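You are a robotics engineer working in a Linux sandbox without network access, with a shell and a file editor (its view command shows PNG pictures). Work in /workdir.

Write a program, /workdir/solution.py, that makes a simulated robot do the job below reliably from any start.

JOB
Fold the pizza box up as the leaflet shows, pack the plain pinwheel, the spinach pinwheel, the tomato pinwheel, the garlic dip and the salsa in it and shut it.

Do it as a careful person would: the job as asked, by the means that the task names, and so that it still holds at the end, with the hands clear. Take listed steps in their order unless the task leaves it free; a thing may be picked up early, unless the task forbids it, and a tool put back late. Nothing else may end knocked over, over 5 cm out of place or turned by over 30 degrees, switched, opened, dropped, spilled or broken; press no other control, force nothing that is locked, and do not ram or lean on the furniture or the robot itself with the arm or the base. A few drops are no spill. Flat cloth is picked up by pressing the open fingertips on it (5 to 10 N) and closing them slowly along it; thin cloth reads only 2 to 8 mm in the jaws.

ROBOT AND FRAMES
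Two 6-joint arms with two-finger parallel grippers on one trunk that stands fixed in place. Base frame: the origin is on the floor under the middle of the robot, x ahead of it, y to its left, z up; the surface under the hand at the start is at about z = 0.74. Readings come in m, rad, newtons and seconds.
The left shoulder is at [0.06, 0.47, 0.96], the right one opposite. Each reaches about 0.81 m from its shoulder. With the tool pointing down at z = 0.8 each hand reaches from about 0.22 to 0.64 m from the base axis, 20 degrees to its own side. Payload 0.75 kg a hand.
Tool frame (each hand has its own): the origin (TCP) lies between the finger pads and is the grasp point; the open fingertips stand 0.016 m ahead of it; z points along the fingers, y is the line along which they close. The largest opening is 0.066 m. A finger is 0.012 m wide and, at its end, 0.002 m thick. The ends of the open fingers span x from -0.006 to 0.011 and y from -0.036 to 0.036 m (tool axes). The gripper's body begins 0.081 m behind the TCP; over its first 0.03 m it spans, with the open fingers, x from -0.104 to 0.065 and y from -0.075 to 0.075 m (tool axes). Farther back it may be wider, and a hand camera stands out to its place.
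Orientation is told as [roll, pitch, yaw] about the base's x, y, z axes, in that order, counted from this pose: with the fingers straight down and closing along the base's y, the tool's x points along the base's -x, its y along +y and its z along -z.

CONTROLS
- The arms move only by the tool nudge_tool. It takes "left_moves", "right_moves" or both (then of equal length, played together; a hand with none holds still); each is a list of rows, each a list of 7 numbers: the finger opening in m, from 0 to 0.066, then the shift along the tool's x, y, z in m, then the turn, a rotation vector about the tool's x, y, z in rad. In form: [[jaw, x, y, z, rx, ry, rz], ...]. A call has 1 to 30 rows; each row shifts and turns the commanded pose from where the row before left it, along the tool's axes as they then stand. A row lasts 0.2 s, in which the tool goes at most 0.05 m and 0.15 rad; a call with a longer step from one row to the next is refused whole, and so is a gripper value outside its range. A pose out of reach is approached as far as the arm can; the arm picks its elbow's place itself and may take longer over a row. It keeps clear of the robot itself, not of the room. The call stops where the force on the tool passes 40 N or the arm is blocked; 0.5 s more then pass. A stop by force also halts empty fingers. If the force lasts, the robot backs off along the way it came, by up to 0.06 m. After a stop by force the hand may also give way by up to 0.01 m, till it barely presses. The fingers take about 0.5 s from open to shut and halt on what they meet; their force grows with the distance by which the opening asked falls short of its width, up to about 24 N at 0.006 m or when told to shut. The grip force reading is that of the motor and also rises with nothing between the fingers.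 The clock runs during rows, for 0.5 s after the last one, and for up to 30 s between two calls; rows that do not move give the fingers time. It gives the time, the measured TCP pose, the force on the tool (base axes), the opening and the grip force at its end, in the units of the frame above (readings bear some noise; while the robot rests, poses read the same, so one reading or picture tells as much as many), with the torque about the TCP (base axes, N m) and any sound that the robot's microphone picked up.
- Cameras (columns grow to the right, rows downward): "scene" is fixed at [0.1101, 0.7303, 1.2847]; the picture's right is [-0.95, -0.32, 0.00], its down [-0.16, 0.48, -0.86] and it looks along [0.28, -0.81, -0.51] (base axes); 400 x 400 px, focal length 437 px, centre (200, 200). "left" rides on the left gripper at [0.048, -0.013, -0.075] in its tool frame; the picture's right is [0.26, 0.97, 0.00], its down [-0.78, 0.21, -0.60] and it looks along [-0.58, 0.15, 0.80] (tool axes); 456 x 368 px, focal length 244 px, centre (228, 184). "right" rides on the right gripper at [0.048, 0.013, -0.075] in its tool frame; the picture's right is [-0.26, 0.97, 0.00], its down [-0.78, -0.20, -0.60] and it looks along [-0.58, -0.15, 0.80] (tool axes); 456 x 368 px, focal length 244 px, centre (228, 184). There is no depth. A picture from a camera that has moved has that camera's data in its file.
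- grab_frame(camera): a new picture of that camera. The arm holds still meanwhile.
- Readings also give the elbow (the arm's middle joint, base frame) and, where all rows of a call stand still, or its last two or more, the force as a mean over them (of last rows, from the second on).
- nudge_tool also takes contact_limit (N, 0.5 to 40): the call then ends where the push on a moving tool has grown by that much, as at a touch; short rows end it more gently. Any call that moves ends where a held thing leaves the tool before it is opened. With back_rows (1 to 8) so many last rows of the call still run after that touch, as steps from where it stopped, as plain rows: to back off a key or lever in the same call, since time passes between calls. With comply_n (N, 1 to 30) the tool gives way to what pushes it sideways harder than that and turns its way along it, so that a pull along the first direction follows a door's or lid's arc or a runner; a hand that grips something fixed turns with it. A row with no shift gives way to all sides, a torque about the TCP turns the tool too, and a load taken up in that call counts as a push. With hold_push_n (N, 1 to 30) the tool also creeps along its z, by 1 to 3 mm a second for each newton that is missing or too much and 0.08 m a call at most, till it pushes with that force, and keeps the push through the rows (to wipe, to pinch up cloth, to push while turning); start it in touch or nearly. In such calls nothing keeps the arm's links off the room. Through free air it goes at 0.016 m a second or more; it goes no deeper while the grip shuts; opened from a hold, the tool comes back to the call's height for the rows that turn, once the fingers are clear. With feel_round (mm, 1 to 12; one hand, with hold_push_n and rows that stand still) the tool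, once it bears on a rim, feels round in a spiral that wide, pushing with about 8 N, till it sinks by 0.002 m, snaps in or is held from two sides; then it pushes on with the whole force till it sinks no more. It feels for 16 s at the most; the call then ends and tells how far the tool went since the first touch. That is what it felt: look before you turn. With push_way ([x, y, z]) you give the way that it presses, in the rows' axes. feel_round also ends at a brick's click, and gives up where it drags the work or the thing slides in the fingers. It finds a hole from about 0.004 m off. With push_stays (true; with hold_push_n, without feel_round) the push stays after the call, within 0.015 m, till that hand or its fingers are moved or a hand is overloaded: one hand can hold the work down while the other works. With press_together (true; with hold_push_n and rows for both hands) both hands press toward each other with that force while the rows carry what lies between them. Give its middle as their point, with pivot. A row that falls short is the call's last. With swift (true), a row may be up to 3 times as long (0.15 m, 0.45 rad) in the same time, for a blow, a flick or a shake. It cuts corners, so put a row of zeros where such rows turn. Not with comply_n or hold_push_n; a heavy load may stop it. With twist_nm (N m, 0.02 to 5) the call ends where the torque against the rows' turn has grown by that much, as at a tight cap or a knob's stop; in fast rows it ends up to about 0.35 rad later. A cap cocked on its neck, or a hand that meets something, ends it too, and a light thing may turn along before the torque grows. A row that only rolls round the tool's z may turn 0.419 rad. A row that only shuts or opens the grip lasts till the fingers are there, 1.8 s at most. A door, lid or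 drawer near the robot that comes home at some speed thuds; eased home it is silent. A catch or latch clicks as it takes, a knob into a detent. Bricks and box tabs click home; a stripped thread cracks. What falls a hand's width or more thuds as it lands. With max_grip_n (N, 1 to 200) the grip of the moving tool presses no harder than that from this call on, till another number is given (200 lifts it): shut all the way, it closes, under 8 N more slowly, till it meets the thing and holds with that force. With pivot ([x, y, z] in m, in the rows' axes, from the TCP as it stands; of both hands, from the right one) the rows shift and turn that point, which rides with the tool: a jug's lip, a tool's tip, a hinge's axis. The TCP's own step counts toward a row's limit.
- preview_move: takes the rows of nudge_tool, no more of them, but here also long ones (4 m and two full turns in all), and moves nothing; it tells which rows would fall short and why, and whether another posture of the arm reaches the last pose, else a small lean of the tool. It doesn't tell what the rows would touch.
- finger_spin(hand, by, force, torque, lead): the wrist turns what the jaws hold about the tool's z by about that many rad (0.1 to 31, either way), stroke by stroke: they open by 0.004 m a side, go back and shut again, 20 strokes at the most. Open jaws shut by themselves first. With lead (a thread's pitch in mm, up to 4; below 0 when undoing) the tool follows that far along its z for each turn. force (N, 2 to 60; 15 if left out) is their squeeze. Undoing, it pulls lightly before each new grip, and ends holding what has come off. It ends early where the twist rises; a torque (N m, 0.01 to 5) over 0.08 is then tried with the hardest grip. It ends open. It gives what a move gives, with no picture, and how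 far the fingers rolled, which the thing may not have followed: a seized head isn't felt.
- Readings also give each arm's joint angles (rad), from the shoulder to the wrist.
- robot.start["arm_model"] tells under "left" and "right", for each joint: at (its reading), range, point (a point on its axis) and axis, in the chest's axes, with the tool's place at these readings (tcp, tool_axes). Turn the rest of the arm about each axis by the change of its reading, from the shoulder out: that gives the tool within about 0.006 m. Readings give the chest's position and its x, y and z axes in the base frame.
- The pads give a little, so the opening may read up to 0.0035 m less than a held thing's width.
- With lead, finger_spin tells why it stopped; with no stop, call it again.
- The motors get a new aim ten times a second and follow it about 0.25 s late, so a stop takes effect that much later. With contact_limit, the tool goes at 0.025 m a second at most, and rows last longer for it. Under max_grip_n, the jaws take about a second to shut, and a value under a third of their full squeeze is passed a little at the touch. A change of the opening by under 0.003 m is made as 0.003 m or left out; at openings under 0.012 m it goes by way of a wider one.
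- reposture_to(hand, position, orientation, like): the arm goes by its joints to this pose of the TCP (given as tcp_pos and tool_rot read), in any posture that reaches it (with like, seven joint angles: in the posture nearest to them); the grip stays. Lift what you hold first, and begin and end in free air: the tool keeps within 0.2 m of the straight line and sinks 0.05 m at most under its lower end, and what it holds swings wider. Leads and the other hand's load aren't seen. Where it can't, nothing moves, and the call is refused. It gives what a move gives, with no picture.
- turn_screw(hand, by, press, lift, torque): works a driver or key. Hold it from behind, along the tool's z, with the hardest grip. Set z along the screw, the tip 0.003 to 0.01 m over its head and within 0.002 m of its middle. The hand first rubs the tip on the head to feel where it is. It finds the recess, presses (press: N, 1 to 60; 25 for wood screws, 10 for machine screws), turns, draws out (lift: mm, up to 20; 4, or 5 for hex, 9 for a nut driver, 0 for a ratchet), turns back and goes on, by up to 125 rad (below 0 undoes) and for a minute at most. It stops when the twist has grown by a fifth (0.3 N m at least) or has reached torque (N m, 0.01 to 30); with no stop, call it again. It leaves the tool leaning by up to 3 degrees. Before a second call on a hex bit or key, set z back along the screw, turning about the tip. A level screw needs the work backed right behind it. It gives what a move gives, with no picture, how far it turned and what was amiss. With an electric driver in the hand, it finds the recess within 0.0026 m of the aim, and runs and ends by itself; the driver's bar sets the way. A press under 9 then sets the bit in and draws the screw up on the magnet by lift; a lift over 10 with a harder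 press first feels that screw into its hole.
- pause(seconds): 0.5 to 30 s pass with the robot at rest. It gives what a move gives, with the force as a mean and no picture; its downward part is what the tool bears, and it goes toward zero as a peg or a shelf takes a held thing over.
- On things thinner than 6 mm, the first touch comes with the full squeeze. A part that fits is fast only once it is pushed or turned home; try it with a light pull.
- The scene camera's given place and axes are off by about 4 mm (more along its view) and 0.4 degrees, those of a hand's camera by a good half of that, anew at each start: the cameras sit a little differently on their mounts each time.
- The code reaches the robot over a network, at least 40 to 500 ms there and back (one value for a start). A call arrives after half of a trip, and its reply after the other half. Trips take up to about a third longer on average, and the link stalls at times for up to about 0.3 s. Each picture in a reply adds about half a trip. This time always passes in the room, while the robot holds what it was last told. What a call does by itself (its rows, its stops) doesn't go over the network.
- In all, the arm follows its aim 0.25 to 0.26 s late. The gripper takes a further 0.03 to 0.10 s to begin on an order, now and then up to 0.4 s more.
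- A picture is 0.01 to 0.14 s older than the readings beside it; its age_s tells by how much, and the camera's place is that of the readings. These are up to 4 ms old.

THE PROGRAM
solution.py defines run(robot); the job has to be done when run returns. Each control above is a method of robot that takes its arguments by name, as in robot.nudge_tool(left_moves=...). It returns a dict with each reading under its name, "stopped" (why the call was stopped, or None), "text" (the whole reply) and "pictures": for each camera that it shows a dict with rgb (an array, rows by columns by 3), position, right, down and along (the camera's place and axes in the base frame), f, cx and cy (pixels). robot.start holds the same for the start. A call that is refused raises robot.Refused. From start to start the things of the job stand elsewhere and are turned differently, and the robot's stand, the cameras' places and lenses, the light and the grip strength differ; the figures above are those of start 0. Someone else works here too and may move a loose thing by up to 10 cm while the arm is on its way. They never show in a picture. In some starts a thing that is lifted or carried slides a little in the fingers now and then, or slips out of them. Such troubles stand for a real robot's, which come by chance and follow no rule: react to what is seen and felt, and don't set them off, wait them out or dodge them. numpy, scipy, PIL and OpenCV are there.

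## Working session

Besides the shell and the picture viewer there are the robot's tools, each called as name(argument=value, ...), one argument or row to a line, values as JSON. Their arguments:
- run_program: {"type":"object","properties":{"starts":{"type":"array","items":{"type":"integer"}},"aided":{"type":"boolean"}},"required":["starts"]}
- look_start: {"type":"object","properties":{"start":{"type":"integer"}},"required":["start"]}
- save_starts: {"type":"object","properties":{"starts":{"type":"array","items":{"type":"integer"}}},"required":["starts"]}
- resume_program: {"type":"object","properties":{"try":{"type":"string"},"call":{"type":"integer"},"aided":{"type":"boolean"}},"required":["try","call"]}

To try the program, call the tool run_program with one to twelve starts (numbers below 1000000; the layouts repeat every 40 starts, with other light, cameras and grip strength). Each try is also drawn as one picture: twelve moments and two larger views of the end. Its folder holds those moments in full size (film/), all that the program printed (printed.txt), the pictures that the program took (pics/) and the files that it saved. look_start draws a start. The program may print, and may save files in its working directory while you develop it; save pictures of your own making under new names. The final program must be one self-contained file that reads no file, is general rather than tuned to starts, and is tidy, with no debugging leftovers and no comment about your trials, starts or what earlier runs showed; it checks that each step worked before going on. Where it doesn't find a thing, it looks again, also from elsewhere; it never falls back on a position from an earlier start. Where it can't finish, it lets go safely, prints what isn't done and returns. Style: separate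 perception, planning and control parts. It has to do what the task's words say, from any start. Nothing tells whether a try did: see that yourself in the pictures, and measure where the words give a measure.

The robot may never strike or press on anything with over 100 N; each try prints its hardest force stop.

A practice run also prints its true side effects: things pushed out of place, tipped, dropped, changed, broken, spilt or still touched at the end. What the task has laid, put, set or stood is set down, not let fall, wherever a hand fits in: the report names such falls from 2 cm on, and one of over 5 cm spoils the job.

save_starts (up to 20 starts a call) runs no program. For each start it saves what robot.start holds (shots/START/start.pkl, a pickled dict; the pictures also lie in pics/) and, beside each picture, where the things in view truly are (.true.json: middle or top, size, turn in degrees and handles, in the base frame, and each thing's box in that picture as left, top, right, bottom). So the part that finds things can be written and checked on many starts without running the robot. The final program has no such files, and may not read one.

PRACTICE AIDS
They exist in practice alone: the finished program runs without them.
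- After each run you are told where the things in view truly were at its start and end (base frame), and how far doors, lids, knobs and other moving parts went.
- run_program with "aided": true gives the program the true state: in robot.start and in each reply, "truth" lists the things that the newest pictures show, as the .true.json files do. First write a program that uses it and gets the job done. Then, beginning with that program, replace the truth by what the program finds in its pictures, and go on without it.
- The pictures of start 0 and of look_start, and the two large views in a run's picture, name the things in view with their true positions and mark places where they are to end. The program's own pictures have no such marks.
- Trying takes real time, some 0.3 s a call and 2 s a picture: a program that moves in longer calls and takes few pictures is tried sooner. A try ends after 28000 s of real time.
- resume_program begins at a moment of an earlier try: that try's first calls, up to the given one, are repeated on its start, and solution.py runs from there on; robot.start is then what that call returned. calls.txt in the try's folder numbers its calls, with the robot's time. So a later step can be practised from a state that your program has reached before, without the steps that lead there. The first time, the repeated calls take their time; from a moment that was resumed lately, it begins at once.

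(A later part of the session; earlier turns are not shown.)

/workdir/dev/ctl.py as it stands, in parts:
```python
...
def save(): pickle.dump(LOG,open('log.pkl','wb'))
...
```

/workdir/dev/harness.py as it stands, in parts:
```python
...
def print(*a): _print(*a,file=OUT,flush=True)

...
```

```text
Done: roll the front wall over
Done: turn the back ears in
Done: fold the lid's wings and flap up
Done: fold the back wall up
Done: pack the pinwheels and the dips
Done: shut the lid

start 1003: the program ran to its end; ended at 1886 s after 669 calls; force stops 0; side effects: none; picture: runs/084_start1003/film.png
truly, at the start (base frame, m): pizza box middle [0.381, -0.163, 0.741], turned -169.0 degrees; plain pinwheel middle [0.525, 0.194, 0.754], turned -84.0 degrees; pizza box inside top [0.382, -0.165, 0.743], turned -169.0 degrees; spinach pinwheel middle [0.44, 0.184, 0.754], turned -14.0 degrees; tomato pinwheel middle [0.356, 0.175, 0.754], turned 56.0 degrees; garlic dip middle [0.494, 0.108, 0.754], turned 96.0 degrees; salsa middle [0.404, 0.098, 0.754], turned 96.0 degrees; pizza box right front ear middle [0.238, -0.061, 0.741], turned to -0.0 degrees (shut 90.0, open 0.0); pizza box front wall middle [0.357, -0.039, 0.741], turned to -0.0 degrees (shut 90.0, open 0.0); pizza box wall top middle [0.352, -0.012, 0.741], turned to -0.0 degrees (shut 90.0, open 0.0); pizza box inner wall middle [0.346, 0.015, 0.741], turned to 0.0 degrees (shut 90.0, open 0.0); pizza box right side middle [0.263, -0.186, 0.741], turned to 0.0 degrees (shut 90.0, open 0.0); black serving tray middle [0.445, 0.144, 0.746], turned 96.0 degrees; pizza box left front ear middle [0.475, -0.014, 0.741], turned to -0.0 degrees (shut 90.0, open 0.0); pizza box left side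 middle [0.5, -0.139, 0.741], turned to 0.0 degrees (shut 90.0, open 0.0); pizza box right back ear middle [0.287, -0.31, 0.741], turned to 0.0 degrees (shut 90.0, open 0.0)
truly, at the end (base frame, m): pizza box middle [0.372, -0.102, 0.741], turned -180.0 degrees; plain pinwheel middle [0.41, -0.139, 0.753], turned 167.0 degrees; pizza box inside top [0.372, -0.104, 0.743], turned -180.0 degrees; spinach pinwheel middle [0.329, -0.144, 0.753], turned -126.0 degrees; tomato pinwheel middle [0.367, -0.099, 0.753], turned -42.0 degrees; garlic dip middle [0.41, -0.057, 0.753], turned 74.0 degrees; salsa middle [0.33, -0.055, 0.753], turned 76.0 degrees; pizza box right back ear middle [0.303, -0.201, 0.766], turned to 89.4 degrees (shut 90.0, open 0.0)
truly, parts that move: pizza box right front ear turns from 90 (shut) to 0 (open) degrees: -0 at the start, -17.2 to 144.1 on the way, 89.6 at the end; pizza box front wall turns from 90 (shut) to 0 (open) degrees: -0 at the start, -0 to 92.3 on the way, 89.4 at the end; pizza box wall top turns from 90 (shut) to 0 (open) degrees: -0 at the start, -0 to 96.7 on the way, 91.2 at the end; pizza box inner wall turns from 90 (shut) to 0 (open) degrees: 0 at the start, 0 to 103 on the way, 88 at the end; pizza box right side turns from 90 (shut) to 0 (open) degrees: 0 at the start, -0.1 to 143.8 on the way, 89.6 at the end; pizza box left front ear turns from 90 (shut) to 0 (open) degrees: -0 at the start, -19.6 to 142.1 on the way, 89.6 at the end; pizza box left side turns from 90 (shut) to 0 (open) degrees: 0 at the start, -0.1 to 144.6 on the way, 89.6 at the end; pizza box right back ear turns from 90 (shut) to 0 (open) degrees: 0 at the start, -19.5 to 143.1 on the way, 89.4 at the end
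Done: find the blank and the tray
Done: fold the sides up
Done: turn the front ears in
Done: roll the front wall over
Done: turn the back ears in
Done: fold the lid's wings and flap up
Done: fold the back wall up
Done: pack the pinwheels and the dips
Done: shut the lid

start 1004: the program ran to its end; ended at 1754 s after 717 calls; force stops 0; side effects: none; picture: runs/084_start1004/film.png
truly, at the start (base frame, m): pizza box middle [0.362, -0.012, 0.741], turned -179.0 degrees; plain pinwheel middle [0.312, 0.239, 0.754], turned 93.0 degrees; pizza box inside top [0.362, -0.014, 0.743], turned -179.0 degrees; spinach pinwheel middle [0.397, 0.243, 0.754], turned 163.0 degrees; tomato pinwheel middle [0.482, 0.247, 0.754], turned -127.0 degrees; garlic dip middle [0.348, 0.323, 0.754], turned -87.0 degrees; salsa middle [0.438, 0.327, 0.754], turned -87.0 degrees; pizza box right side middle [0.241, -0.015, 0.741], turned to 0.0 degrees (shut 90.0, open 0.0); small orange t-shirt middle [0.422, 0.568, 0.772], its own corners (two of the hem, then the upper outer ends) [[0.501, 0.573, 0.741], [0.429, 0.565, 0.741], [0.373, 0.667, 0.741], [0.477, 0.491, 0.741]], the middle of its top edge [0.338, 0.591, 0.745], 20% lying open; pizza box front wall middle [0.36, 0.114, 0.741], turned to -0.0 degrees (shut 90.0, open 0.0); pizza box right back ear middle [0.244, -0.14, 0.741], turned to 0.0 degrees (shut 90.0, open 0.0); pizza box back wall middle [0.365, -0.139, 0.741], turned to -0.0 degrees (shut 90.0, open 0.0); pizza box wall top middle [0.36, 0.142, 0.741], turned to -0.0 degrees (shut 90.0, open 0.0); pizza box inner wall middle [0.359, 0.169, 0.741], turned to 0.0 degrees (shut 90.0, open 0.0); black serving tray middle [0.395, 0.284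, 0.746], turned -87.0 degrees; pizza box left side middle [0.484, -0.01, 0.741], turned to 0.0 degrees (shut 90.0, open 0.0)
truly, at the end (base frame, m): pizza box middle [0.381, -0.103, 0.741], turned -180.0 degrees; plain pinwheel middle [0.42, -0.14, 0.753], turned 152.0 degrees; pizza box inside top [0.381, -0.105, 0.743], turned -180.0 degrees; spinach pinwheel middle [0.342, -0.141, 0.753], turned 155.0 degrees; tomato pinwheel middle [0.373, -0.101, 0.753], turned -137.0 degrees; garlic dip middle [0.419, -0.056, 0.753], turned -116.0 degrees; salsa middle [0.339, -0.055, 0.753], turned -104.0 degrees; small orange t-shirt middle [0.422, 0.568, 0.772], its own corners (two of the hem, then the upper outer ends) [[0.501, 0.573, 0.741], [0.429, 0.565, 0.741], [0.373, 0.667, 0.741], [0.477, 0.491, 0.741]], the middle of its top edge [0.338, 0.591, 0.745], 20% lying open; black serving tray middle [0.395, 0.284, 0.746], turned -87.0 degrees; pizza box right back ear middle [0.312, -0.202, 0.766], turned to 89.4 degrees (shut 90.0, open 0.0)
truly, parts that move: pizza box right side turns from 90 (shut) to 0 (open) degrees: 0 at the start, -0.1 to 143.9 on the way, 89.6 at the end; pizza box front wall turns from 90 (shut) to 0 (open) degrees: -0 at the start, -0 to 92.8 on the way, 89.4 at the end; pizza box right back ear turns from 90 (shut) to 0 (open) degrees: 0 at the start, -19.8 to 142.3 on the way, 89.4 at the end; pizza box back wall turns from 90 (shut) to 0 (open) degrees: -0 at the start, -2.9 to 90.5 on the way, 87.5 at the end; pizza box wall top turns from 90 (shut) to 0 (open) degrees: -0 at the start, -0 to 96.9 on the way, 90.5 at the end; pizza box inner wall turns from 90 (shut) to 0 (open) degrees: 0 at the start, 0 to 110 on the way, 88.6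 at the end; pizza box left side turns from 90 (shut) to 0 (open) degrees: 0 at the start, -0.2 to 145.3 on the way, 89.6 at the end; pizza box left front ear turns from 90 (shut) to 0 (open) degrees: -0 at the start, -21.3 to 143.3 on the way, 89.6 at the end
Done: find the blank and the tray
Done: fold the sides up
Done: turn the front ears in
Done: roll the front wall over
Done: turn the back ears in
Done: fold the lid's wings and flap up
Done: fold the back wall up
Done: pack the pinwheels and the dips
Done: shut the lid

start 1005: the program ran to its end; ended at 1942 s after 688 calls; force stops 0; side effects: none; picture: runs/084_start1005/film.png
truly, at the start (base frame, m): pizza box middle [0.441, -0.214, 0.741], turned -163.0 degrees; plain pinwheel middle [0.486, 0.132, 0.754], turned 80.0 degrees; pizza box inside top [0.442, -0.216, 0.743], turned -163.0 degrees; spinach pinwheel middle [0.57, 0.118, 0.754], turned 150.0 degrees; tomato pinwheel middle [0.654, 0.104, 0.754], turned -140.0 degrees; garlic dip middle [0.539, 0.207, 0.754], turned -100.0 degrees; salsa middle [0.628, 0.191, 0.754], turned -100.0 degrees; pizza box right front ear middle [0.288, -0.127, 0.741], turned to -0.0 degrees (shut 90.0, open 0.0); pizza box front wall middle [0.405, -0.093, 0.741], turned to -0.0 degrees (shut 90.0, open 0.0); pizza box wall top middle [0.397, -0.067, 0.741], turned to -0.0 degrees (shut 90.0, open 0.0); pizza box inner wall middle [0.389, -0.04, 0.741], turned to 0.0 degrees (shut 90.0, open 0.0); pizza box right side middle [0.325, -0.249, 0.741], turned to 0.0 degrees (shut 90.0, open 0.0); pizza box left front ear middle [0.52, -0.057, 0.741], turned to -0.0 degrees (shut 90.0, open 0.0); pizza box left side middle [0.557, -0.179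, 0.741], turned to 0.0 degrees (shut 90.0, open 0.0); pizza box right back ear middle [0.362, -0.369, 0.741], turned to 0.0 degrees (shut 90.0, open 0.0); pizza box back wall middle [0.478, -0.335, 0.741], turned to -0.0 degrees (shut 90.0, open 0.0)
truly, at the end (base frame, m): pizza box middle [0.374, -0.111, 0.741], turned -176.0 degrees; plain pinwheel middle [0.413, -0.144, 0.753], turned 6.0 degrees; pizza box inside top [0.374, -0.112, 0.743], turned -176.0 degrees; spinach pinwheel middle [0.338, -0.15, 0.753], turned 119.0 degrees; tomato pinwheel middle [0.369, -0.104, 0.753], turned -168.0 degrees; garlic dip middle [0.408, -0.065, 0.753], turned 132.0 degrees; salsa middle [0.329, -0.068, 0.753], turned -138.0 degrees; small orange t-shirt middle [0.522, 0.418, 0.772], its own corners (two of the hem, then the upper outer ends) [[0.601, 0.423, 0.741], [0.529, 0.415, 0.741], [0.473, 0.517, 0.741], [0.577, 0.341, 0.741]], the middle of its top edge [0.438, 0.441, 0.745], 20% lying open; pizza box right back ear middle [0.312, -0.213, 0.766], turned to 89.4 degrees (shut 90.0, open 0.0); pizza box back wall middle [0.381, -0.213, 0.766], turned to 87.5 degrees (shut 90.0, open 0.0)
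truly, parts that move: pizza box right front ear turns from 90 (shut) to 0 (open) degrees: -0 at the start, -15 to 144.6 on the way, 89.6 at the end; pizza box front wall turns from 90 (shut) to 0 (open) degrees: -0 at the start, -0 to 92.6 on the way, 89.4 at the end; pizza box wall top turns from 90 (shut) to 0 (open) degrees: -0 at the start, -0 to 96.9 on the way, 91.8 at the end; pizza box inner wall turns from 90 (shut) to 0 (open) degrees: 0 at the start, 0 to 109.9 on the way, 87.3 at the end; pizza box right side turns from 90 (shut) to 0 (open) degrees: 0 at the start, -0.1 to 143.1 on the way, 89.6 at the end; pizza box left front ear turns from 90 (shut) to 0 (open) degrees: -0 at the start, -17.3 to 147.4 on the way, 89.6 at the end; pizza box left side turns from 90 (shut) to 0 (open) degrees: 0 at the start, -0.1 to 143.8 on the way, 89.6 at the end; pizza box right back ear turns from 90 (shut) to 0 (open) degrees: 0 at the start, -17.6 to 136.5 on the way, 89.4 at the end
Done: find the blank and the tray
Done: fold the sides up
Done: turn the front ears in
Done: roll the front wall over
Done: turn the back ears in
Done: fold the lid's wings and flap up
Done: fold the back wall up
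Done: pack the pinwheels and the dips
Done: shut the lid

start 1006: the program ran to its end; ended at 1706 s after 628 calls; force stops 0; side effects: none; picture: runs/084_start1006/film.png
truly, at the start (base frame, m): pizza box middle [0.291, -0.165, 0.741], turned 160.0 degrees; plain pinwheel middle [0.31, 0.107, 0.754], turned 96.0 degrees; pizza box inside top [0.291, -0.166, 0.743], turned 160.0 degrees; spinach pinwheel middle [0.394, 0.115, 0.754], turned 166.0 degrees; tomato pinwheel middle [0.479, 0.124, 0.754], turned -124.0 degrees; garlic dip middle [0.341, 0.192, 0.754], turned -84.0 degrees; salsa middle [0.431, 0.202, 0.754], turned -84.0 degrees; small orange t-shirt middle [0.372, 0.368, 0.772], its own corners (two of the hem, then the upper outer ends) [[0.451, 0.373, 0.741], [0.379, 0.365, 0.741], [0.323, 0.467, 0.741], [0.427, 0.291, 0.741]], the middle of its top edge [0.288, 0.391, 0.745], 20% lying open; pizza box front wall middle [0.334, -0.046, 0.741], turned to -0.0 degrees (shut 90.0, open 0.0); pizza box wall top middle [0.343, -0.019, 0.741], turned to -0.0 degrees (shut 90.0, open 0.0); pizza box inner wall middle [0.352, 0.006, 0.741], turned to -0.0 degrees (shut 90.0, open 0.0); pizza box left front ear middle [0.448, -0.085, 0.741], turned to -0.0 degrees (shut 90.0, open 0.0); black serving tray middle [0.39, 0.156, 0.746], turned -84.0 degrees; pizza box left side middle [0.406, -0.205, 0.741], turned to 0.0 degrees (shut 90.0, open 0.0); pizza box back wall middle [0.249, -0.283, 0.741], turned to -0.0 degrees (shut 90.0, open 0.0); pizza box left back ear middle [0.363, -0.324, 0.741], turned to 0.0 degrees (shut 90.0, open 0.0)
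truly, at the end (base frame, m): pizza box middle [0.383, -0.107, 0.741], turned 179.0 degrees; plain pinwheel middle [0.417, -0.141, 0.753], turned 141.0 degrees; pizza box inside top [0.383, -0.108, 0.743], turned 179.0 degrees; spinach pinwheel middle [0.341, -0.152, 0.753], turned 41.0 degrees; tomato pinwheel middle [0.377, -0.103, 0.753], turned -173.0 degrees; garlic dip middle [0.423, -0.063, 0.753], turned 163.0 degrees; salsa middle [0.341, -0.066, 0.753], turned 147.0 degrees; small orange t-shirt middle [0.372, 0.368, 0.772], its own corners (two of the hem, then the upper outer ends) [[0.451, 0.373, 0.741], [0.379, 0.365, 0.741], [0.323, 0.467, 0.741], [0.427, 0.291, 0.741]], the middle of its top edge [0.288, 0.391, 0.745], 20% lying open; pizza box right back ear middle [0.312, -0.204, 0.766], turned to 89.4 degrees (shut 90.0, open 0.0); pizza box back wall middle [0.382, -0.209, 0.766], turned to 87.7 degrees (shut 90.0, open 0.0)
truly, parts that move: pizza box front wall turns from 90 (shut) to 0 (open) degrees: -0 at the start, -0 to 92.6 on the way, 89.4 at the end; pizza box wall top turns from 90 (shut) to 0 (open) degrees: -0 at the start, -0.1 to 97.4 on the way, 88.7 at the end; pizza box inner wall turns from 90 (shut) to 0 (open) degrees: -0 at the start, -0 to 107.9 on the way, 90.4 at the end; pizza box left front ear turns from 90 (shut) to 0 (open) degrees: -0 at the start, -14.9 to 142.7 on the way, 89.6 at the end; pizza box left side turns from 90 (shut) to 0 (open) degrees: 0 at the start, 0 to 143.1 on the way, 89.6 at the end; pizza box back wall turns from 90 (shut) to 0 (open) degrees: -0 at the start, -10 to 90.5 on the way, 87.7 at the end; pizza box left back ear turns from 90 (shut) to 0 (open) degrees: 0 at the start, -17.5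 to 147.7 on the way, 89.5 at the end; pizza box left lid wing turns from 90 (shut) to 0 (open) degrees: 0 at the start, 0 to 144.3 on the way, 87.9 at the end
Done: find the blank and the tray
Done: fold the sides up
Done: turn the front ears in
Done: roll the front wall over
Done: turn the back ears in
Done: fold the lid's wings and flap up
Done: fold the back wall up
Done: pack the pinwheels and the dips
Done: shut the lid

start 1007: the program ran to its end; ended at 1698 s after 636 calls; force stops 0; side effects: none; picture: runs/084_start1007/film.png
truly, at the start (base frame, m): pizza box middle [0.391, -0.166, 0.741], turned -171.0 degrees; plain pinwheel middle [0.412, 0.098, 0.754], turned 103.0 degrees; pizza box inside top [0.392, -0.167, 0.743], turned -171.0 degrees; spinach pinwheel middle [0.494, 0.117, 0.754], turned 173.0 degrees; tomato pinwheel middle [0.577, 0.137, 0.754], turned -117.0 degrees; garlic dip middle [0.432, 0.187, 0.754], turned -77.0 degrees; salsa middle [0.519, 0.207, 0.754], turned -77.0 degrees; pizza box front wall middle [0.373, -0.041, 0.741], turned to -0.0 degrees (shut 90.0, open 0.0); pizza box wall top middle [0.369, -0.013, 0.741], turned to -0.0 degrees (shut 90.0, open 0.0); pizza box left side middle [0.511, -0.148, 0.741], turned to 0.0 degrees (shut 90.0, open 0.0); pizza box right side middle [0.272, -0.184, 0.741], turned to 0.0 degrees (shut 90.0, open 0.0); pizza box left front ear middle [0.492, -0.022, 0.741], turned to -0.0 degrees (shut 90.0, open 0.0); pizza box inner wall middle [0.365, 0.014, 0.741], turned to 0.0 degrees (shut 90.0, open 0.0); pizza box back wall middle [0.41, -0.291, 0.741], turned to -0.0 degrees (shut 90.0, open 0.0); pizza box left back ear middle [0.53, -0.272, 0.741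], turned to 0.0 degrees (shut 90.0, open 0.0); black serving tray middle [0.485, 0.157, 0.746], turned -77.0 degrees
truly, at the end (base frame, m): pizza box middle [0.371, -0.104, 0.741], turned -180.0 degrees; plain pinwheel middle [0.41, -0.139, 0.753], turned 139.0 degrees; pizza box inside top [0.371, -0.106, 0.743], turned -180.0 degrees; spinach pinwheel middle [0.328, -0.142, 0.753], turned 144.0 degrees; tomato pinwheel middle [0.367, -0.098, 0.753], turned -147.0 degrees; garlic dip middle [0.407, -0.058, 0.753], turned -99.0 degrees; salsa middle [0.328, -0.056, 0.753], turned -112.0 degrees; small orange t-shirt middle [0.472, 0.418, 0.772], its own corners (two of the hem, then the upper outer ends) [[0.551, 0.423, 0.741], [0.479, 0.415, 0.741], [0.423, 0.517, 0.741], [0.527, 0.341, 0.741]], the middle of its top edge [0.388, 0.441, 0.745], 20% lying open; pizza box right back ear middle [0.302, -0.203, 0.766], turned to 89.6 degrees (shut 90.0, open 0.0); pizza box back wall middle [0.372, -0.207, 0.766], turned to 87.6 degrees (shut 90.0, open 0.0)
truly, parts that move: pizza box front wall turns from 90 (shut) to 0 (open) degrees: -0 at the start, -0 to 92.5 on the way, 89.4 at the end; pizza box wall top turns from 90 (shut) to 0 (open) degrees: -0 at the start, -0 to 96.8 on the way, 91.1 at the end; pizza box left side turns from 90 (shut) to 0 (open) degrees: 0 at the start, -0.2 to 145 on the way, 89.6 at the end; pizza box right side turns from 90 (shut) to 0 (open) degrees: 0 at the start, -0.5 to 141.1 on the way, 89.6 at the end; pizza box left front ear turns from 90 (shut) to 0 (open) degrees: -0 at the start, -20.5 to 145.9 on the way, 89.6 at the end; pizza box inner wall turns from 90 (shut) to 0 (open) degrees: 0 at the start, 0 to 109.2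 on the way, 88 at the end; pizza box back wall turns from 90 (shut) to 0 (open) degrees: -0 at the start, -3 to 90.5 on the way, 87.6 at the end; pizza box left back ear turns from 90 (shut) to 0 (open) degrees: 0 at the start, -22 to 148.2 on the way, 89.6 at the end
Done: find the blank and the tray
Done: fold the sides up
Done: turn the front ears in
Done: roll the front wall over
Done: turn the back ears in
Done: fold the lid's wings and flap up
Done: fold the back wall up
Done: pack the pinwheels and the dips
Done: shut the lid

start 1008: the program ran to its end; ended at 1870 s after 684 calls; force stops 0; side effects: none; picture: runs/084_start1008/film.png
truly, at the start (base frame, m): pizza box middle [0.406, -0.125, 0.741], turned 177.0 degrees; plain pinwheel middle [0.317, 0.146, 0.754], turned 89.0 degrees; pizza box inside top [0.406, -0.127, 0.743], turned 177.0 degrees; spinach pinwheel middle [0.401, 0.145, 0.754], turned 159.0 degrees; tomato pinwheel middle [0.486, 0.144, 0.754], turned -131.0 degrees; garlic dip middle [0.357, 0.227, 0.754], turned -91.0 degrees; salsa middle [0.447, 0.227, 0.754], turned -91.0 degrees; black serving tray middle [0.402, 0.186, 0.746], turned -91.0 degrees; pizza box inner wall middle [0.416, 0.056, 0.741], turned to 0.0 degrees (shut 90.0, open 0.0); pizza box right side middle [0.285, -0.118, 0.741], turned to 0.0 degrees (shut 90.0, open 0.0); pizza box wall top middle [0.415, 0.029, 0.741], turned to -0.0 degrees (shut 90.0, open 0.0); pizza box right front ear middle [0.292, 0.009, 0.741], turned to -0.0 degrees (shut 90.0, open 0.0); pizza box front wall middle [0.413, 0.001, 0.741], turned to -0.0 degrees (shut 90.0, open 0.0); small orange t-shirt middle [0.472, 0.418, 0.772], its own corners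 (two of the hem, then the upper outer ends) [[0.551, 0.423, 0.741], [0.479, 0.415, 0.741], [0.423, 0.517, 0.741], [0.527, 0.341, 0.741]], the middle of its top edge [0.388, 0.441, 0.745], 20% lying open; pizza box right back ear middle [0.278, -0.244, 0.741], turned to 0.0 degrees (shut 90.0, open 0.0); pizza box back wall middle [0.398, -0.251, 0.741], turned to -0.0 degrees (shut 90.0, open 0.0)
truly, at the end (base frame, m): pizza box middle [0.373, -0.089, 0.741], turned -179.0 degrees; plain pinwheel middle [0.414, -0.121, 0.753], turned 120.0 degrees; pizza box inside top [0.374, -0.09, 0.743], turned -179.0 degrees; spinach pinwheel middle [0.336, -0.127, 0.753], turned 137.0 degrees; tomato pinwheel middle [0.37, -0.083, 0.753], turned -154.0 degrees; garlic dip middle [0.41, -0.042, 0.753], turned -83.0 degrees; salsa middle [0.332, -0.042, 0.753], turned -120.0 degrees; small orange t-shirt middle [0.472, 0.418, 0.772], its own corners (two of the hem, then the upper outer ends) [[0.551, 0.423, 0.741], [0.479, 0.415, 0.741], [0.423, 0.517, 0.741], [0.527, 0.341, 0.741]], the middle of its top edge [0.388, 0.441, 0.745], 20% lying open
truly, parts that move: pizza box inner wall turns from 90 (shut) to 0 (open) degrees: 0 at the start, 0 to 109.1 on the way, 87.3 at the end; pizza box right side turns from 90 (shut) to 0 (open) degrees: 0 at the start, -0.1 to 141.4 on the way, 89.6 at the end; pizza box wall top turns from 90 (shut) to 0 (open) degrees: -0 at the start, -0 to 96.2 on the way, 91.8 at the end; pizza box right front ear turns from 90 (shut) to 0 (open) degrees: -0 at the start, -11.2 to 147.5 on the way, 89.6 at the end; pizza box front wall turns from 90 (shut) to 0 (open) degrees: -0 at the start, -0 to 93.6 on the way, 89.4 at the end; pizza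 box right back ear turns from 90 (shut) to 0 (open) degrees: 0 at the start, -13.7 to 148 on the way, 89.4 at the end; pizza box back wall turns from 90 (shut) to 0 (open) degrees: -0 at the start, -8.1 to 90.5 on the way, 87.8 at the end; pizza box left side turns from 90 (shut) to 0 (open) degrees: 0 at the start, -0.2 to 140.7 on the way, 89.6 at the end
Done: find the blank and the tray
Done: fold the sides up
Done: turn the front ears in
Done: roll the front wall over
Done: turn the back ears in
Done: fold the lid's wings and flap up
Done: fold the back wall up
Done: pack the pinwheels and the dips
Done: shut the lid

start 1009: the program ran to its end; ended at 1729 s after 643 calls; force stops 0; side effects: none; picture: runs/084_start1009/film.png
truly, at the start (base frame, m): pizza box middle [0.393, -0.234, 0.741], turned 164.0 degrees; plain pinwheel middle [0.582, 0.172, 0.754], turned -85.0 degrees; pizza box inside top [0.393, -0.235, 0.743], turned 164.0 degrees; spinach pinwheel middle [0.497, 0.165, 0.754], turned -15.0 degrees; tomato pinwheel middle [0.413, 0.157, 0.754], turned 55.0 degrees; garlic dip middle [0.549, 0.087, 0.754], turned 95.0 degrees; salsa middle [0.46, 0.079, 0.754], turned 95.0 degrees; pizza box right front ear middle [0.311, -0.079, 0.741], turned to -0.0 degrees (shut 90.0, open 0.0); pizza box right side middle [0.277, -0.201, 0.741], turned to 0.0 degrees (shut 90.0, open 0.0); pizza box front wall middle [0.427, -0.112, 0.741], turned to -0.0 degrees (shut 90.0, open 0.0); pizza box wall top middle [0.435, -0.085, 0.741], turned to -0.0 degrees (shut 90.0, open 0.0); black serving tray middle [0.501, 0.124, 0.746], turned 95.0 degrees; pizza box inner wall middle [0.442, -0.059, 0.741], turned to 0.0 degrees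 (shut 90.0, open 0.0); small orange t-shirt middle [0.472, 0.368, 0.772], its own corners (two of the hem, then the upper outer ends) [[0.551, 0.373, 0.741], [0.479, 0.365, 0.741], [0.423, 0.467, 0.741], [0.527, 0.291, 0.741]], the middle of its top edge [0.388, 0.391, 0.745], 20% lying open; pizza box right back ear middle [0.243, -0.323, 0.741], turned to 0.0 degrees (shut 90.0, open 0.0); pizza box back wall middle [0.36, -0.355, 0.741], turned to -0.0 degrees (shut 90.0, open 0.0)
truly, at the end (base frame, m): pizza box middle [0.375, -0.1, 0.741], turned -176.0 degrees; plain pinwheel middle [0.413, -0.132, 0.753], turned -66.0 degrees; pizza box inside top [0.375, -0.102, 0.743], turned -176.0 degrees; spinach pinwheel middle [0.335, -0.142, 0.753], turned -147.0 degrees; tomato pinwheel middle [0.371, -0.096, 0.753], turned 83.0 degrees; garlic dip middle [0.406, -0.054, 0.753], turned 76.0 degrees; salsa middle [0.33, -0.056, 0.753], turned 76.0 degrees; small orange t-shirt middle [0.472, 0.368, 0.772], its own corners (two of the hem, then the upper outer ends) [[0.551, 0.373, 0.741], [0.479, 0.365, 0.741], [0.423, 0.467, 0.741], [0.527, 0.291, 0.741]], the middle of its top edge [0.388, 0.391, 0.745], 20% lying open; pizza box right back ear middle [0.312, -0.203, 0.766], turned to 89.4 degrees (shut 90.0, open 0.0)
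truly, parts that move: pizza box right front ear turns from 90 (shut) to 0 (open) degrees: -0 at the start, -16.7 to 146.6 on the way, 89.6 at the end; pizza box right side turns from 90 (shut) to 0 (open) degrees: 0 at the start, -0.1 to 143.6 on the way, 89.6 at the end; pizza box front wall turns from 90 (shut) to 0 (open) degrees: -0 at the start, -0 to 92.1 on the way, 89.4 at the end; pizza box wall top turns from 90 (shut) to 0 (open) degrees: -0 at the start, -0 to 97.2 on the way, 92.3 at the end; pizza box inner wall turns from 90 (shut) to 0 (open) degrees: 0 at the start, 0 to 99.5 on the way, 86.8 at the end; pizza box right back ear turns from 90 (shut) to 0 (open) degrees: 0 at the start, -18.7 to 141.3 on the way, 89.4 at the end; pizza box back wall turns from 90 (shut) to 0 (open) degrees: -0 at the start, -2.9 to 90.5 on the way, 87.5 at the end; pizza box left front ear turns from 90 (shut) to 0 (open) degrees: -0 at the start, -19 to 147 on the way, 89.6 at the end
Done: find the blank and the tray
Done: fold the sides up
Done: turn the front ears in
Done: roll the front wall over
Done: turn the back ears in
Done: fold the lid's wings and flap up
Done: fold the back wall up
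Done: pack the pinwheels and the dips
Done: shut the lid

start 1010: the program ran to its end; ended at 1588 s after 636 calls; force stops 1, the hardest at 40 N; side effects: none; picture: runs/084_start1010/film.png
truly, at the start (base frame, m): pizza box middle [0.335, -0.123, 0.741], turned -169.0 degrees; plain pinwheel middle [0.617, 0.255, 0.754], turned -80.0 degrees; pizza box inside top [0.335, -0.124, 0.743], turned -169.0 degrees; spinach pinwheel middle [0.533, 0.24, 0.754], turned -10.0 degrees; tomato pinwheel middle [0.449, 0.226, 0.754], turned 60.0 degrees; garlic dip middle [0.591, 0.167, 0.754], turned 100.0 degrees; salsa middle [0.503, 0.152, 0.754], turned 100.0 degrees; black serving tray middle [0.54, 0.2, 0.746], turned 100.0 degrees; small orange t-shirt middle [0.422, 0.468, 0.772], its own corners (two of the hem, then the upper outer ends) [[0.501, 0.473, 0.741], [0.429, 0.465, 0.741], [0.373, 0.567, 0.741], [0.477, 0.391, 0.741]], the middle of its top edge [0.338, 0.491, 0.745], 20% lying open; pizza box front wall middle [0.31, 0.001, 0.741], turned to -0.0 degrees (shut 90.0, open 0.0); pizza box wall top middle [0.304, 0.028, 0.741], turned to -0.0 degrees (shut 90.0, open 0.0); pizza box inner wall middle [0.299, 0.055, 0.741], turned to 0.0 degrees (shut 90.0, open 0.0); pizza box right front ear middle [0.191, -0.022, 0.741], turned to -0.0 degrees (shut 90.0, open 0.0); pizza box right side middle [0.216, -0.147, 0.741], turned to 0.0 degrees (shut 90.0, open 0.0); pizza box left front ear middle [0.428, 0.026, 0.741], turned to -0.0 degrees (shut 90.0, open 0.0); pizza box left side middle [0.454, -0.099, 0.741], turned to 0.0 degrees (shut 90.0, open 0.0)
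truly, at the end (base frame, m): pizza box middle [0.383, -0.102, 0.741], turned -177.0 degrees; plain pinwheel middle [0.42, -0.134, 0.753], turned -70.0 degrees; pizza box inside top [0.383, -0.104, 0.743], turned -177.0 degrees; spinach pinwheel middle [0.342, -0.142, 0.753], turned -51.0 degrees; tomato pinwheel middle [0.377, -0.096, 0.753], turned 7.0 degrees; garlic dip middle [0.414, -0.055, 0.753], turned 72.0 degrees; salsa middle [0.339, -0.058, 0.753], turned 72.0 degrees; small orange t-shirt middle [0.422, 0.468, 0.772], its own corners (two of the hem, then the upper outer ends) [[0.501, 0.473, 0.741], [0.429, 0.465, 0.741], [0.373, 0.567, 0.741], [0.477, 0.391, 0.741]], the middle of its top edge [0.338, 0.491, 0.745], 20% lying open; pizza box right back ear middle [0.319, -0.204, 0.766], turned to 89.5 degrees (shut 90.0, open 0.0)
truly, parts that move: pizza box front wall turns from 90 (shut) to 0 (open) degrees: -0 at the start, -0 to 92.8 on the way, 89.4 at the end; pizza box wall top turns from 90 (shut) to 0 (open) degrees: -0 at the start, -0 to 96.5 on the way, 94.2 at the end; pizza box inner wall turns from 90 (shut) to 0 (open) degrees: 0 at the start, 0 to 106.8 on the way, 84.9 at the end; pizza box right front ear turns from 90 (shut) to 0 (open) degrees: -0 at the start, -13.4 to 145.4 on the way, 89.6 at the end; pizza box right side turns from 90 (shut) to 0 (open) degrees: 0 at the start, -0.1 to 142.4 on the way, 89.7 at the end; pizza box left front ear turns from 90 (shut) to 0 (open) degrees: -0 at the start, -18.5 to 145.2 on the way, 89.6 at the end; pizza box left side turns from 90 (shut) to 0 (open) degrees: 0 at the start, -0.8 to 144.3 on the way, 89.7 at the end; pizza box back wall turns from 90 (shut) to 0 (open) degrees: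 -0 at the start, -9.5 to 90.5 on the way, 88 at the end
Done: find the blank and the tray
fold the near side up: the right hand was stopped; trying again
Done: fold the sides up
Done: turn the front ears in
Done: roll the front wall over
Done: turn the back ears in
Done: fold the lid's wings and flap up
Done: fold the back wall up
Done: pack the pinwheels and the dips
Done: shut the lid

start 1011: the program ran to its end; ended at 1536 s after 626 calls; force stops 0; side effects: none; picture: runs/084_start1011/film.png
truly, at the start (base frame, m): pizza box middle [0.368, -0.121, 0.741], turned -179.0 degrees; plain pinwheel middle [0.279, 0.132, 0.754], turned 92.0 degrees; pizza box inside top [0.368, -0.123, 0.743], turned -179.0 degrees; spinach pinwheel middle [0.364, 0.135, 0.754], turned 162.0 degrees; tomato pinwheel middle [0.449, 0.139, 0.754], turned -128.0 degrees; garlic dip middle [0.316, 0.216, 0.754], turned -88.0 degrees; salsa middle [0.405, 0.219, 0.754], turned -88.0 degrees; pizza box front wall middle [0.365, 0.005, 0.741], turned to -0.0 degrees (shut 90.0, open 0.0); pizza box wall top middle [0.364, 0.033, 0.741], turned to -0.0 degrees (shut 90.0, open 0.0); pizza box right side middle [0.247, -0.124, 0.741], turned to 0.0 degrees (shut 90.0, open 0.0); pizza box inner wall middle [0.363, 0.06, 0.741], turned to 0.0 degrees (shut 90.0, open 0.0); small orange t-shirt middle [0.372, 0.468, 0.772], its own corners (two of the hem, then the upper outer ends) [[0.451, 0.473, 0.741], [0.379, 0.465, 0.741], [0.322, 0.567, 0.741], [0.427, 0.391, 0.741]], the middle of its top edge [0.288, 0.491, 0.745], 20% lying open; pizza box left side middle [0.489, -0.118, 0.741], turned to 0.0 degrees (shut 90.0, open 0.0); pizza box left front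 ear middle [0.486, 0.009, 0.741], turned to -0.0 degrees (shut 90.0, open 0.0); pizza box back wall middle [0.371, -0.247, 0.741], turned to -0.0 degrees (shut 90.0, open 0.0); pizza box right back ear middle [0.25, -0.25, 0.741], turned to 0.0 degrees (shut 90.0, open 0.0)
truly, at the end (base frame, m): pizza box middle [0.377, -0.104, 0.741], turned -174.0 degrees; plain pinwheel middle [0.418, -0.13, 0.753], turned 110.0 degrees; pizza box inside top [0.378, -0.105, 0.743], turned -174.0 degrees; spinach pinwheel middle [0.338, -0.147, 0.753], turned 143.0 degrees; tomato pinwheel middle [0.371, -0.099, 0.753], turned -134.0 degrees; garlic dip middle [0.411, -0.057, 0.753], turned -101.0 degrees; salsa middle [0.332, -0.059, 0.753], turned -118.0 degrees; pizza box right back ear middle [0.319, -0.209, 0.766], turned to 89.5 degrees (shut 90.0, open 0.0)
truly, parts that move: pizza box front wall turns from 90 (shut) to 0 (open) degrees: -0 at the start, -0 to 92.8 on the way, 89.4 at the end; pizza box wall top turns from 90 (shut) to 0 (open) degrees: -0 at the start, -0 to 97.1 on the way, 93 at the end; pizza box right side turns from 90 (shut) to 0 (open) degrees: 0 at the start, -0.1 to 143.2 on the way, 89.6 at the end; pizza box inner wall turns from 90 (shut) to 0 (open) degrees: 0 at the start, 0 to 102.8 on the way, 86.1 at the end; pizza box left side turns from 90 (shut) to 0 (open) degrees: 0 at the start, -0.1 to 145.2 on the way, 89.6 at the end; pizza box left front ear turns from 90 (shut) to 0 (open) degrees: -0 at the start, -21.2 to 143.8 on the way, 89.6 at the end; pizza box back wall turns from 90 (shut) to 0 (open) degrees: -0 at the start, -3 to 90.5 on the way, 87.8 at the end; pizza box right back ear turns from 90 (shut) to 0 (open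) degrees: 0 at the start, -17.7 to 143.7 on the way, 89.5 at the end
Done: find the blank and the tray
Done: fold the sides up
Done: turn the front ears in
Done: roll the front wall over
Done: turn the back ears in
Done: fold the lid's wings and flap up
Done: fold the back wall up
Done: pack the pinwheels and the dips
Done: shut the lid
```

```bash
cd /workdir && cmp solution.py tmp/final_v15.py && python3 - <<'EOF'
from PIL import Image, ImageDraw
im=Image.open('runs/084_start1000/film.png'); print(im.size)
W=Image.new('RGB',(4*360,3*312))
for i,s in enumerate(range(1000,1012)):
    c=Image.open(f'runs/084_start{s}/film.png').convert('RGB').crop((190,690,490,950)).resize((360,312),Image.LANCZOS)
    ImageDraw.Draw(c).text((4,4),str(s),fill=(255,0,0))
    W.paste(c,(i%4*360,i//4*312))
W.save('tmp/ends084.png')
EOF
ls runs/084_start1002 runs/084_start1002/film; grep -n -i "stop" runs/084_start1002/calls.txt | cut -c1-260 | head -30; grep -n -i "stop" runs/084_start1010/calls.txt | cut -c1-260 | head
```

```text
(1280, 1000)
runs/084_start1002:
calls.txt
film
film.png
pics
printed.txt
solution.py

runs/084_start1002/film:
00_0s.png
01_56s.png
02_102s.png
03_168s.png
04_271s.png
05_387s.png
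06_601s.png
07_811s.png
08_1003s.png
09_1242s.png
10_1461s.png
11_1745s.png
```

View /workdir/tmp/ends084.png

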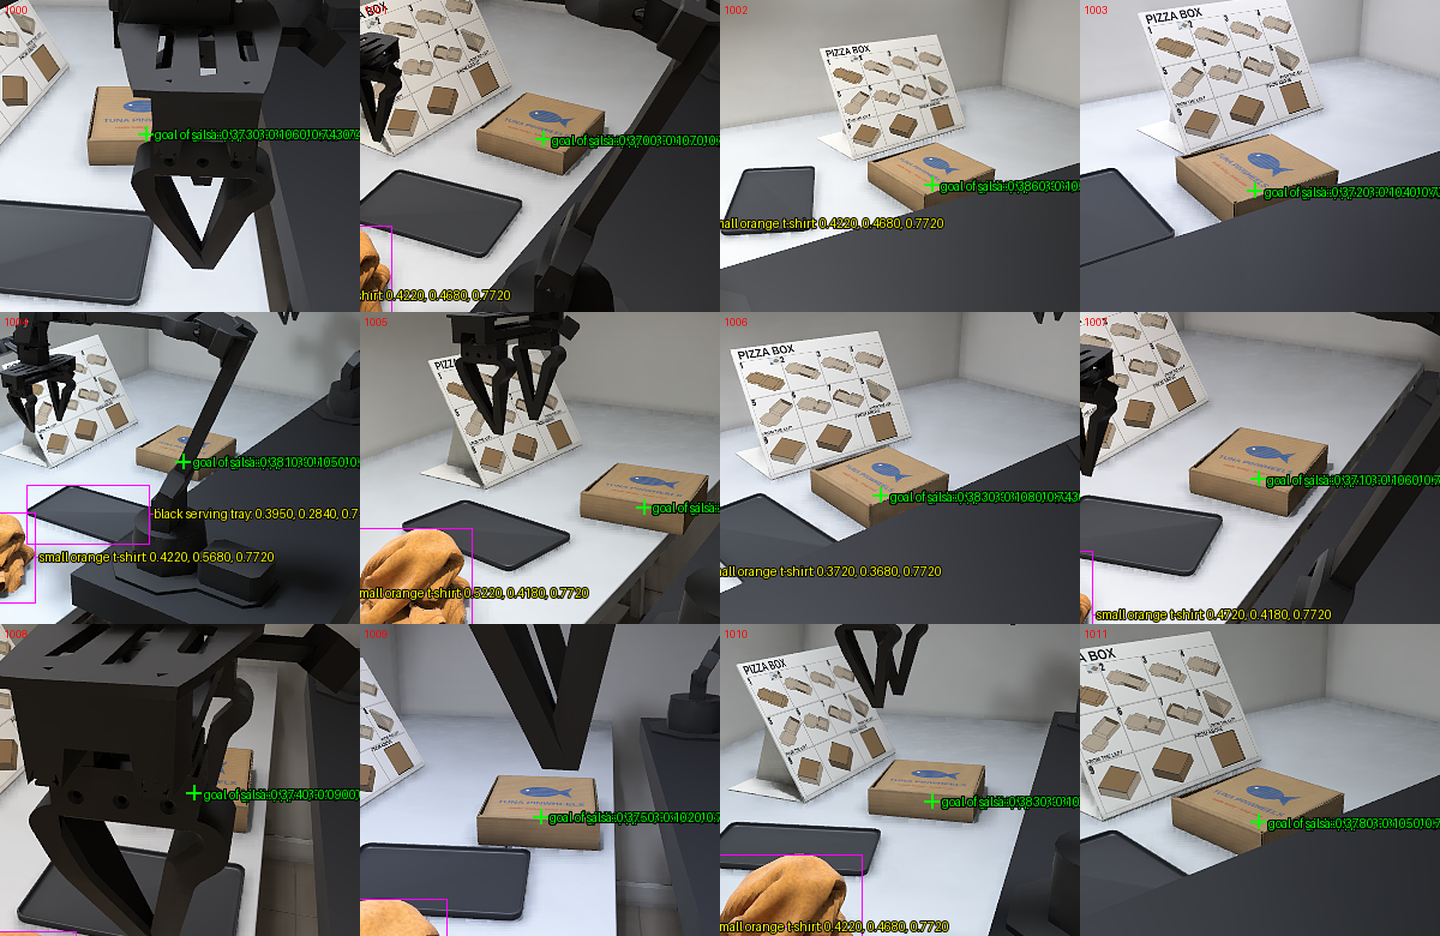

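```bash
cd /workdir && python3 - <<'EOF'
from PIL import Image, ImageDraw
import glob
W=Image.new('RGB',(4*342,3*276))
for i,s in enumerate(range(1000,1012)):
    f=sorted(glob.glob(f'runs/084_start{s}/pics/*_right.png'),key=lambda p:int(p.split('/')[-1].split('_')[0]))
    c=Image.open(f[-1]).convert('RGB').resize((342,276),Image.LANCZOS)
    ImageDraw.Draw(c).text((4,4),str(s)+' '+f[-1].split('/')[-1],fill=(255,0,0))
    W.paste(c,(i%4*342,i//4*276))
W.save('tmp/last084.png')
EOF
head -5 runs/084_start1002/calls.txt | cut -c1-300; sed -n 60,125p runs/084_start1002/calls.txt | cut -c1-150; cat dev/moves.py; ls dev
```

```text
1 0.8 s reposture_to
2 1.6 s reposture_to
3 5.0 s nudge_tool
4 6.4 s nudge_tool
5 6.5 s grab_frame
60 129.8 s nudge_tool
61 131.6 s nudge_tool
62 136.8 s nudge_tool
63 137.1 s grab_frame
64 139.7 s nudge_tool
65 139.7 s grab_frame
66 142.5 s nudge_tool
67 143.5 s nudge_tool
68 146.1 s nudge_tool
69 154.7 s pause
70 156.9 s nudge_tool
71 158.5 s nudge_tool
72 160.7 s nudge_tool
73 160.8 s grab_frame
74 167.8 s nudge_tool
75 167.9 s grab_frame
76 169.2 s nudge_tool
77 171.5 s nudge_tool
78 172.8 s nudge_tool
79 176.4 s nudge_tool
80 178.2 s nudge_tool
81 183.8 s nudge_tool
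82 183.9 s grab_frame
83 189.9 s nudge_tool
84 190.0 s grab_frame
85 192.7 s nudge_tool
86 194.9 s nudge_tool
87 195.9 s nudge_tool
88 197.1 s nudge_tool
89 198.2 s reposture_to
90 202.9 s nudge_tool
91 203.0 s grab_frame
92 208.2 s nudge_tool
93 208.2 s grab_frame
94 210.9 s nudge_tool
95 213.2 s nudge_tool
96 214.1 s nudge_tool
97 215.3 s nudge_tool
98 216.5 s reposture_to
99 220.7 s nudge_tool
100 220.7 s grab_frame
101 224.8 s nudge_tool
102 224.9 s grab_frame
103 229.6 s nudge_tool
104 229.6 s grab_frame
105 232.3 s nudge_tool
106 235.0 s nudge_tool
107 235.8 s nudge_tool
108 237.0 s nudge_tool
109 238.2 s reposture_to
110 243.0 s nudge_tool
111 243.1 s grab_frame
112 246.2 s nudge_tool
113 246.2 s grab_frame
114 251.0 s nudge_tool
115 251.1 s grab_frame
116 253.8 s nudge_tool
117 256.5 s nudge_tool
118 257.3 s nudge_tool
119 258.5 s nudge_tool
120 259.7 s reposture_to
121 265.1 s nudge_tool
122 265.2 s grab_frame
123 271.1 s nudge_tool
124 271.2 s grab_frame
125 273.9 s nudge_tool
# moves.py run n0 n1 : moves and looks between two calls
import sys,glob,pickle,numpy as np
np.set_printoptions(precision=0,suppress=True,linewidth=170)
run=sys.argv[1]; d=glob.glob('/workdir/runs/%03d_start%s'%(int(run.split('_')[0]),run.split('_')[1] if '_' in run else '*'))[0]
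k=-1
for l in pickle.load(open(d+'/log.pkl','rb')):
    k+=l['kind']=='shot'
    if int(sys.argv[2])<=l.get('n',-1)<=int(sys.argv[3]):
        if l['kind']=='shot': print(l['n'],'#%d'%k,l['tag'])
        else: print(l['n'],l['hand'][0],'rows',l['rows'],'err',l['err'],'push',l['push'][0],'f',np.array(l['f']),'w%.1f'%l.get('w',-1),'q',np.degrees(l['q']))
bias.py
build.sh
ctl.py
e1.py
e10.py
e11.py
e2.py
e3.py
e4.py
e5.py
e6.py
e7.py
e8.py
e9.py
ed.py
f1.py
f2.py
f3.py
f4.py
f5.py
f6.py
f7.py
f8.py
flatfit.py
g1.py
h1.py
h10.py
h11.py
h12.py
h13.py
h2.py
h20.py
h21.py
h22.py
h3.py
h4.py
h5.py
h6.py
h7.py
h8.py
h9.py
harness.py
hl.py
jumps.py
kin.py
lib.py
mk.py
mont.py
moves.py
o.sh
outl.py
p.py
replay.py
rolls.py
shots.py
show.py
shutlog.py
sim.py
tray.py
two.py
wings.py
wings2.py
wings3.py
wt.py
```

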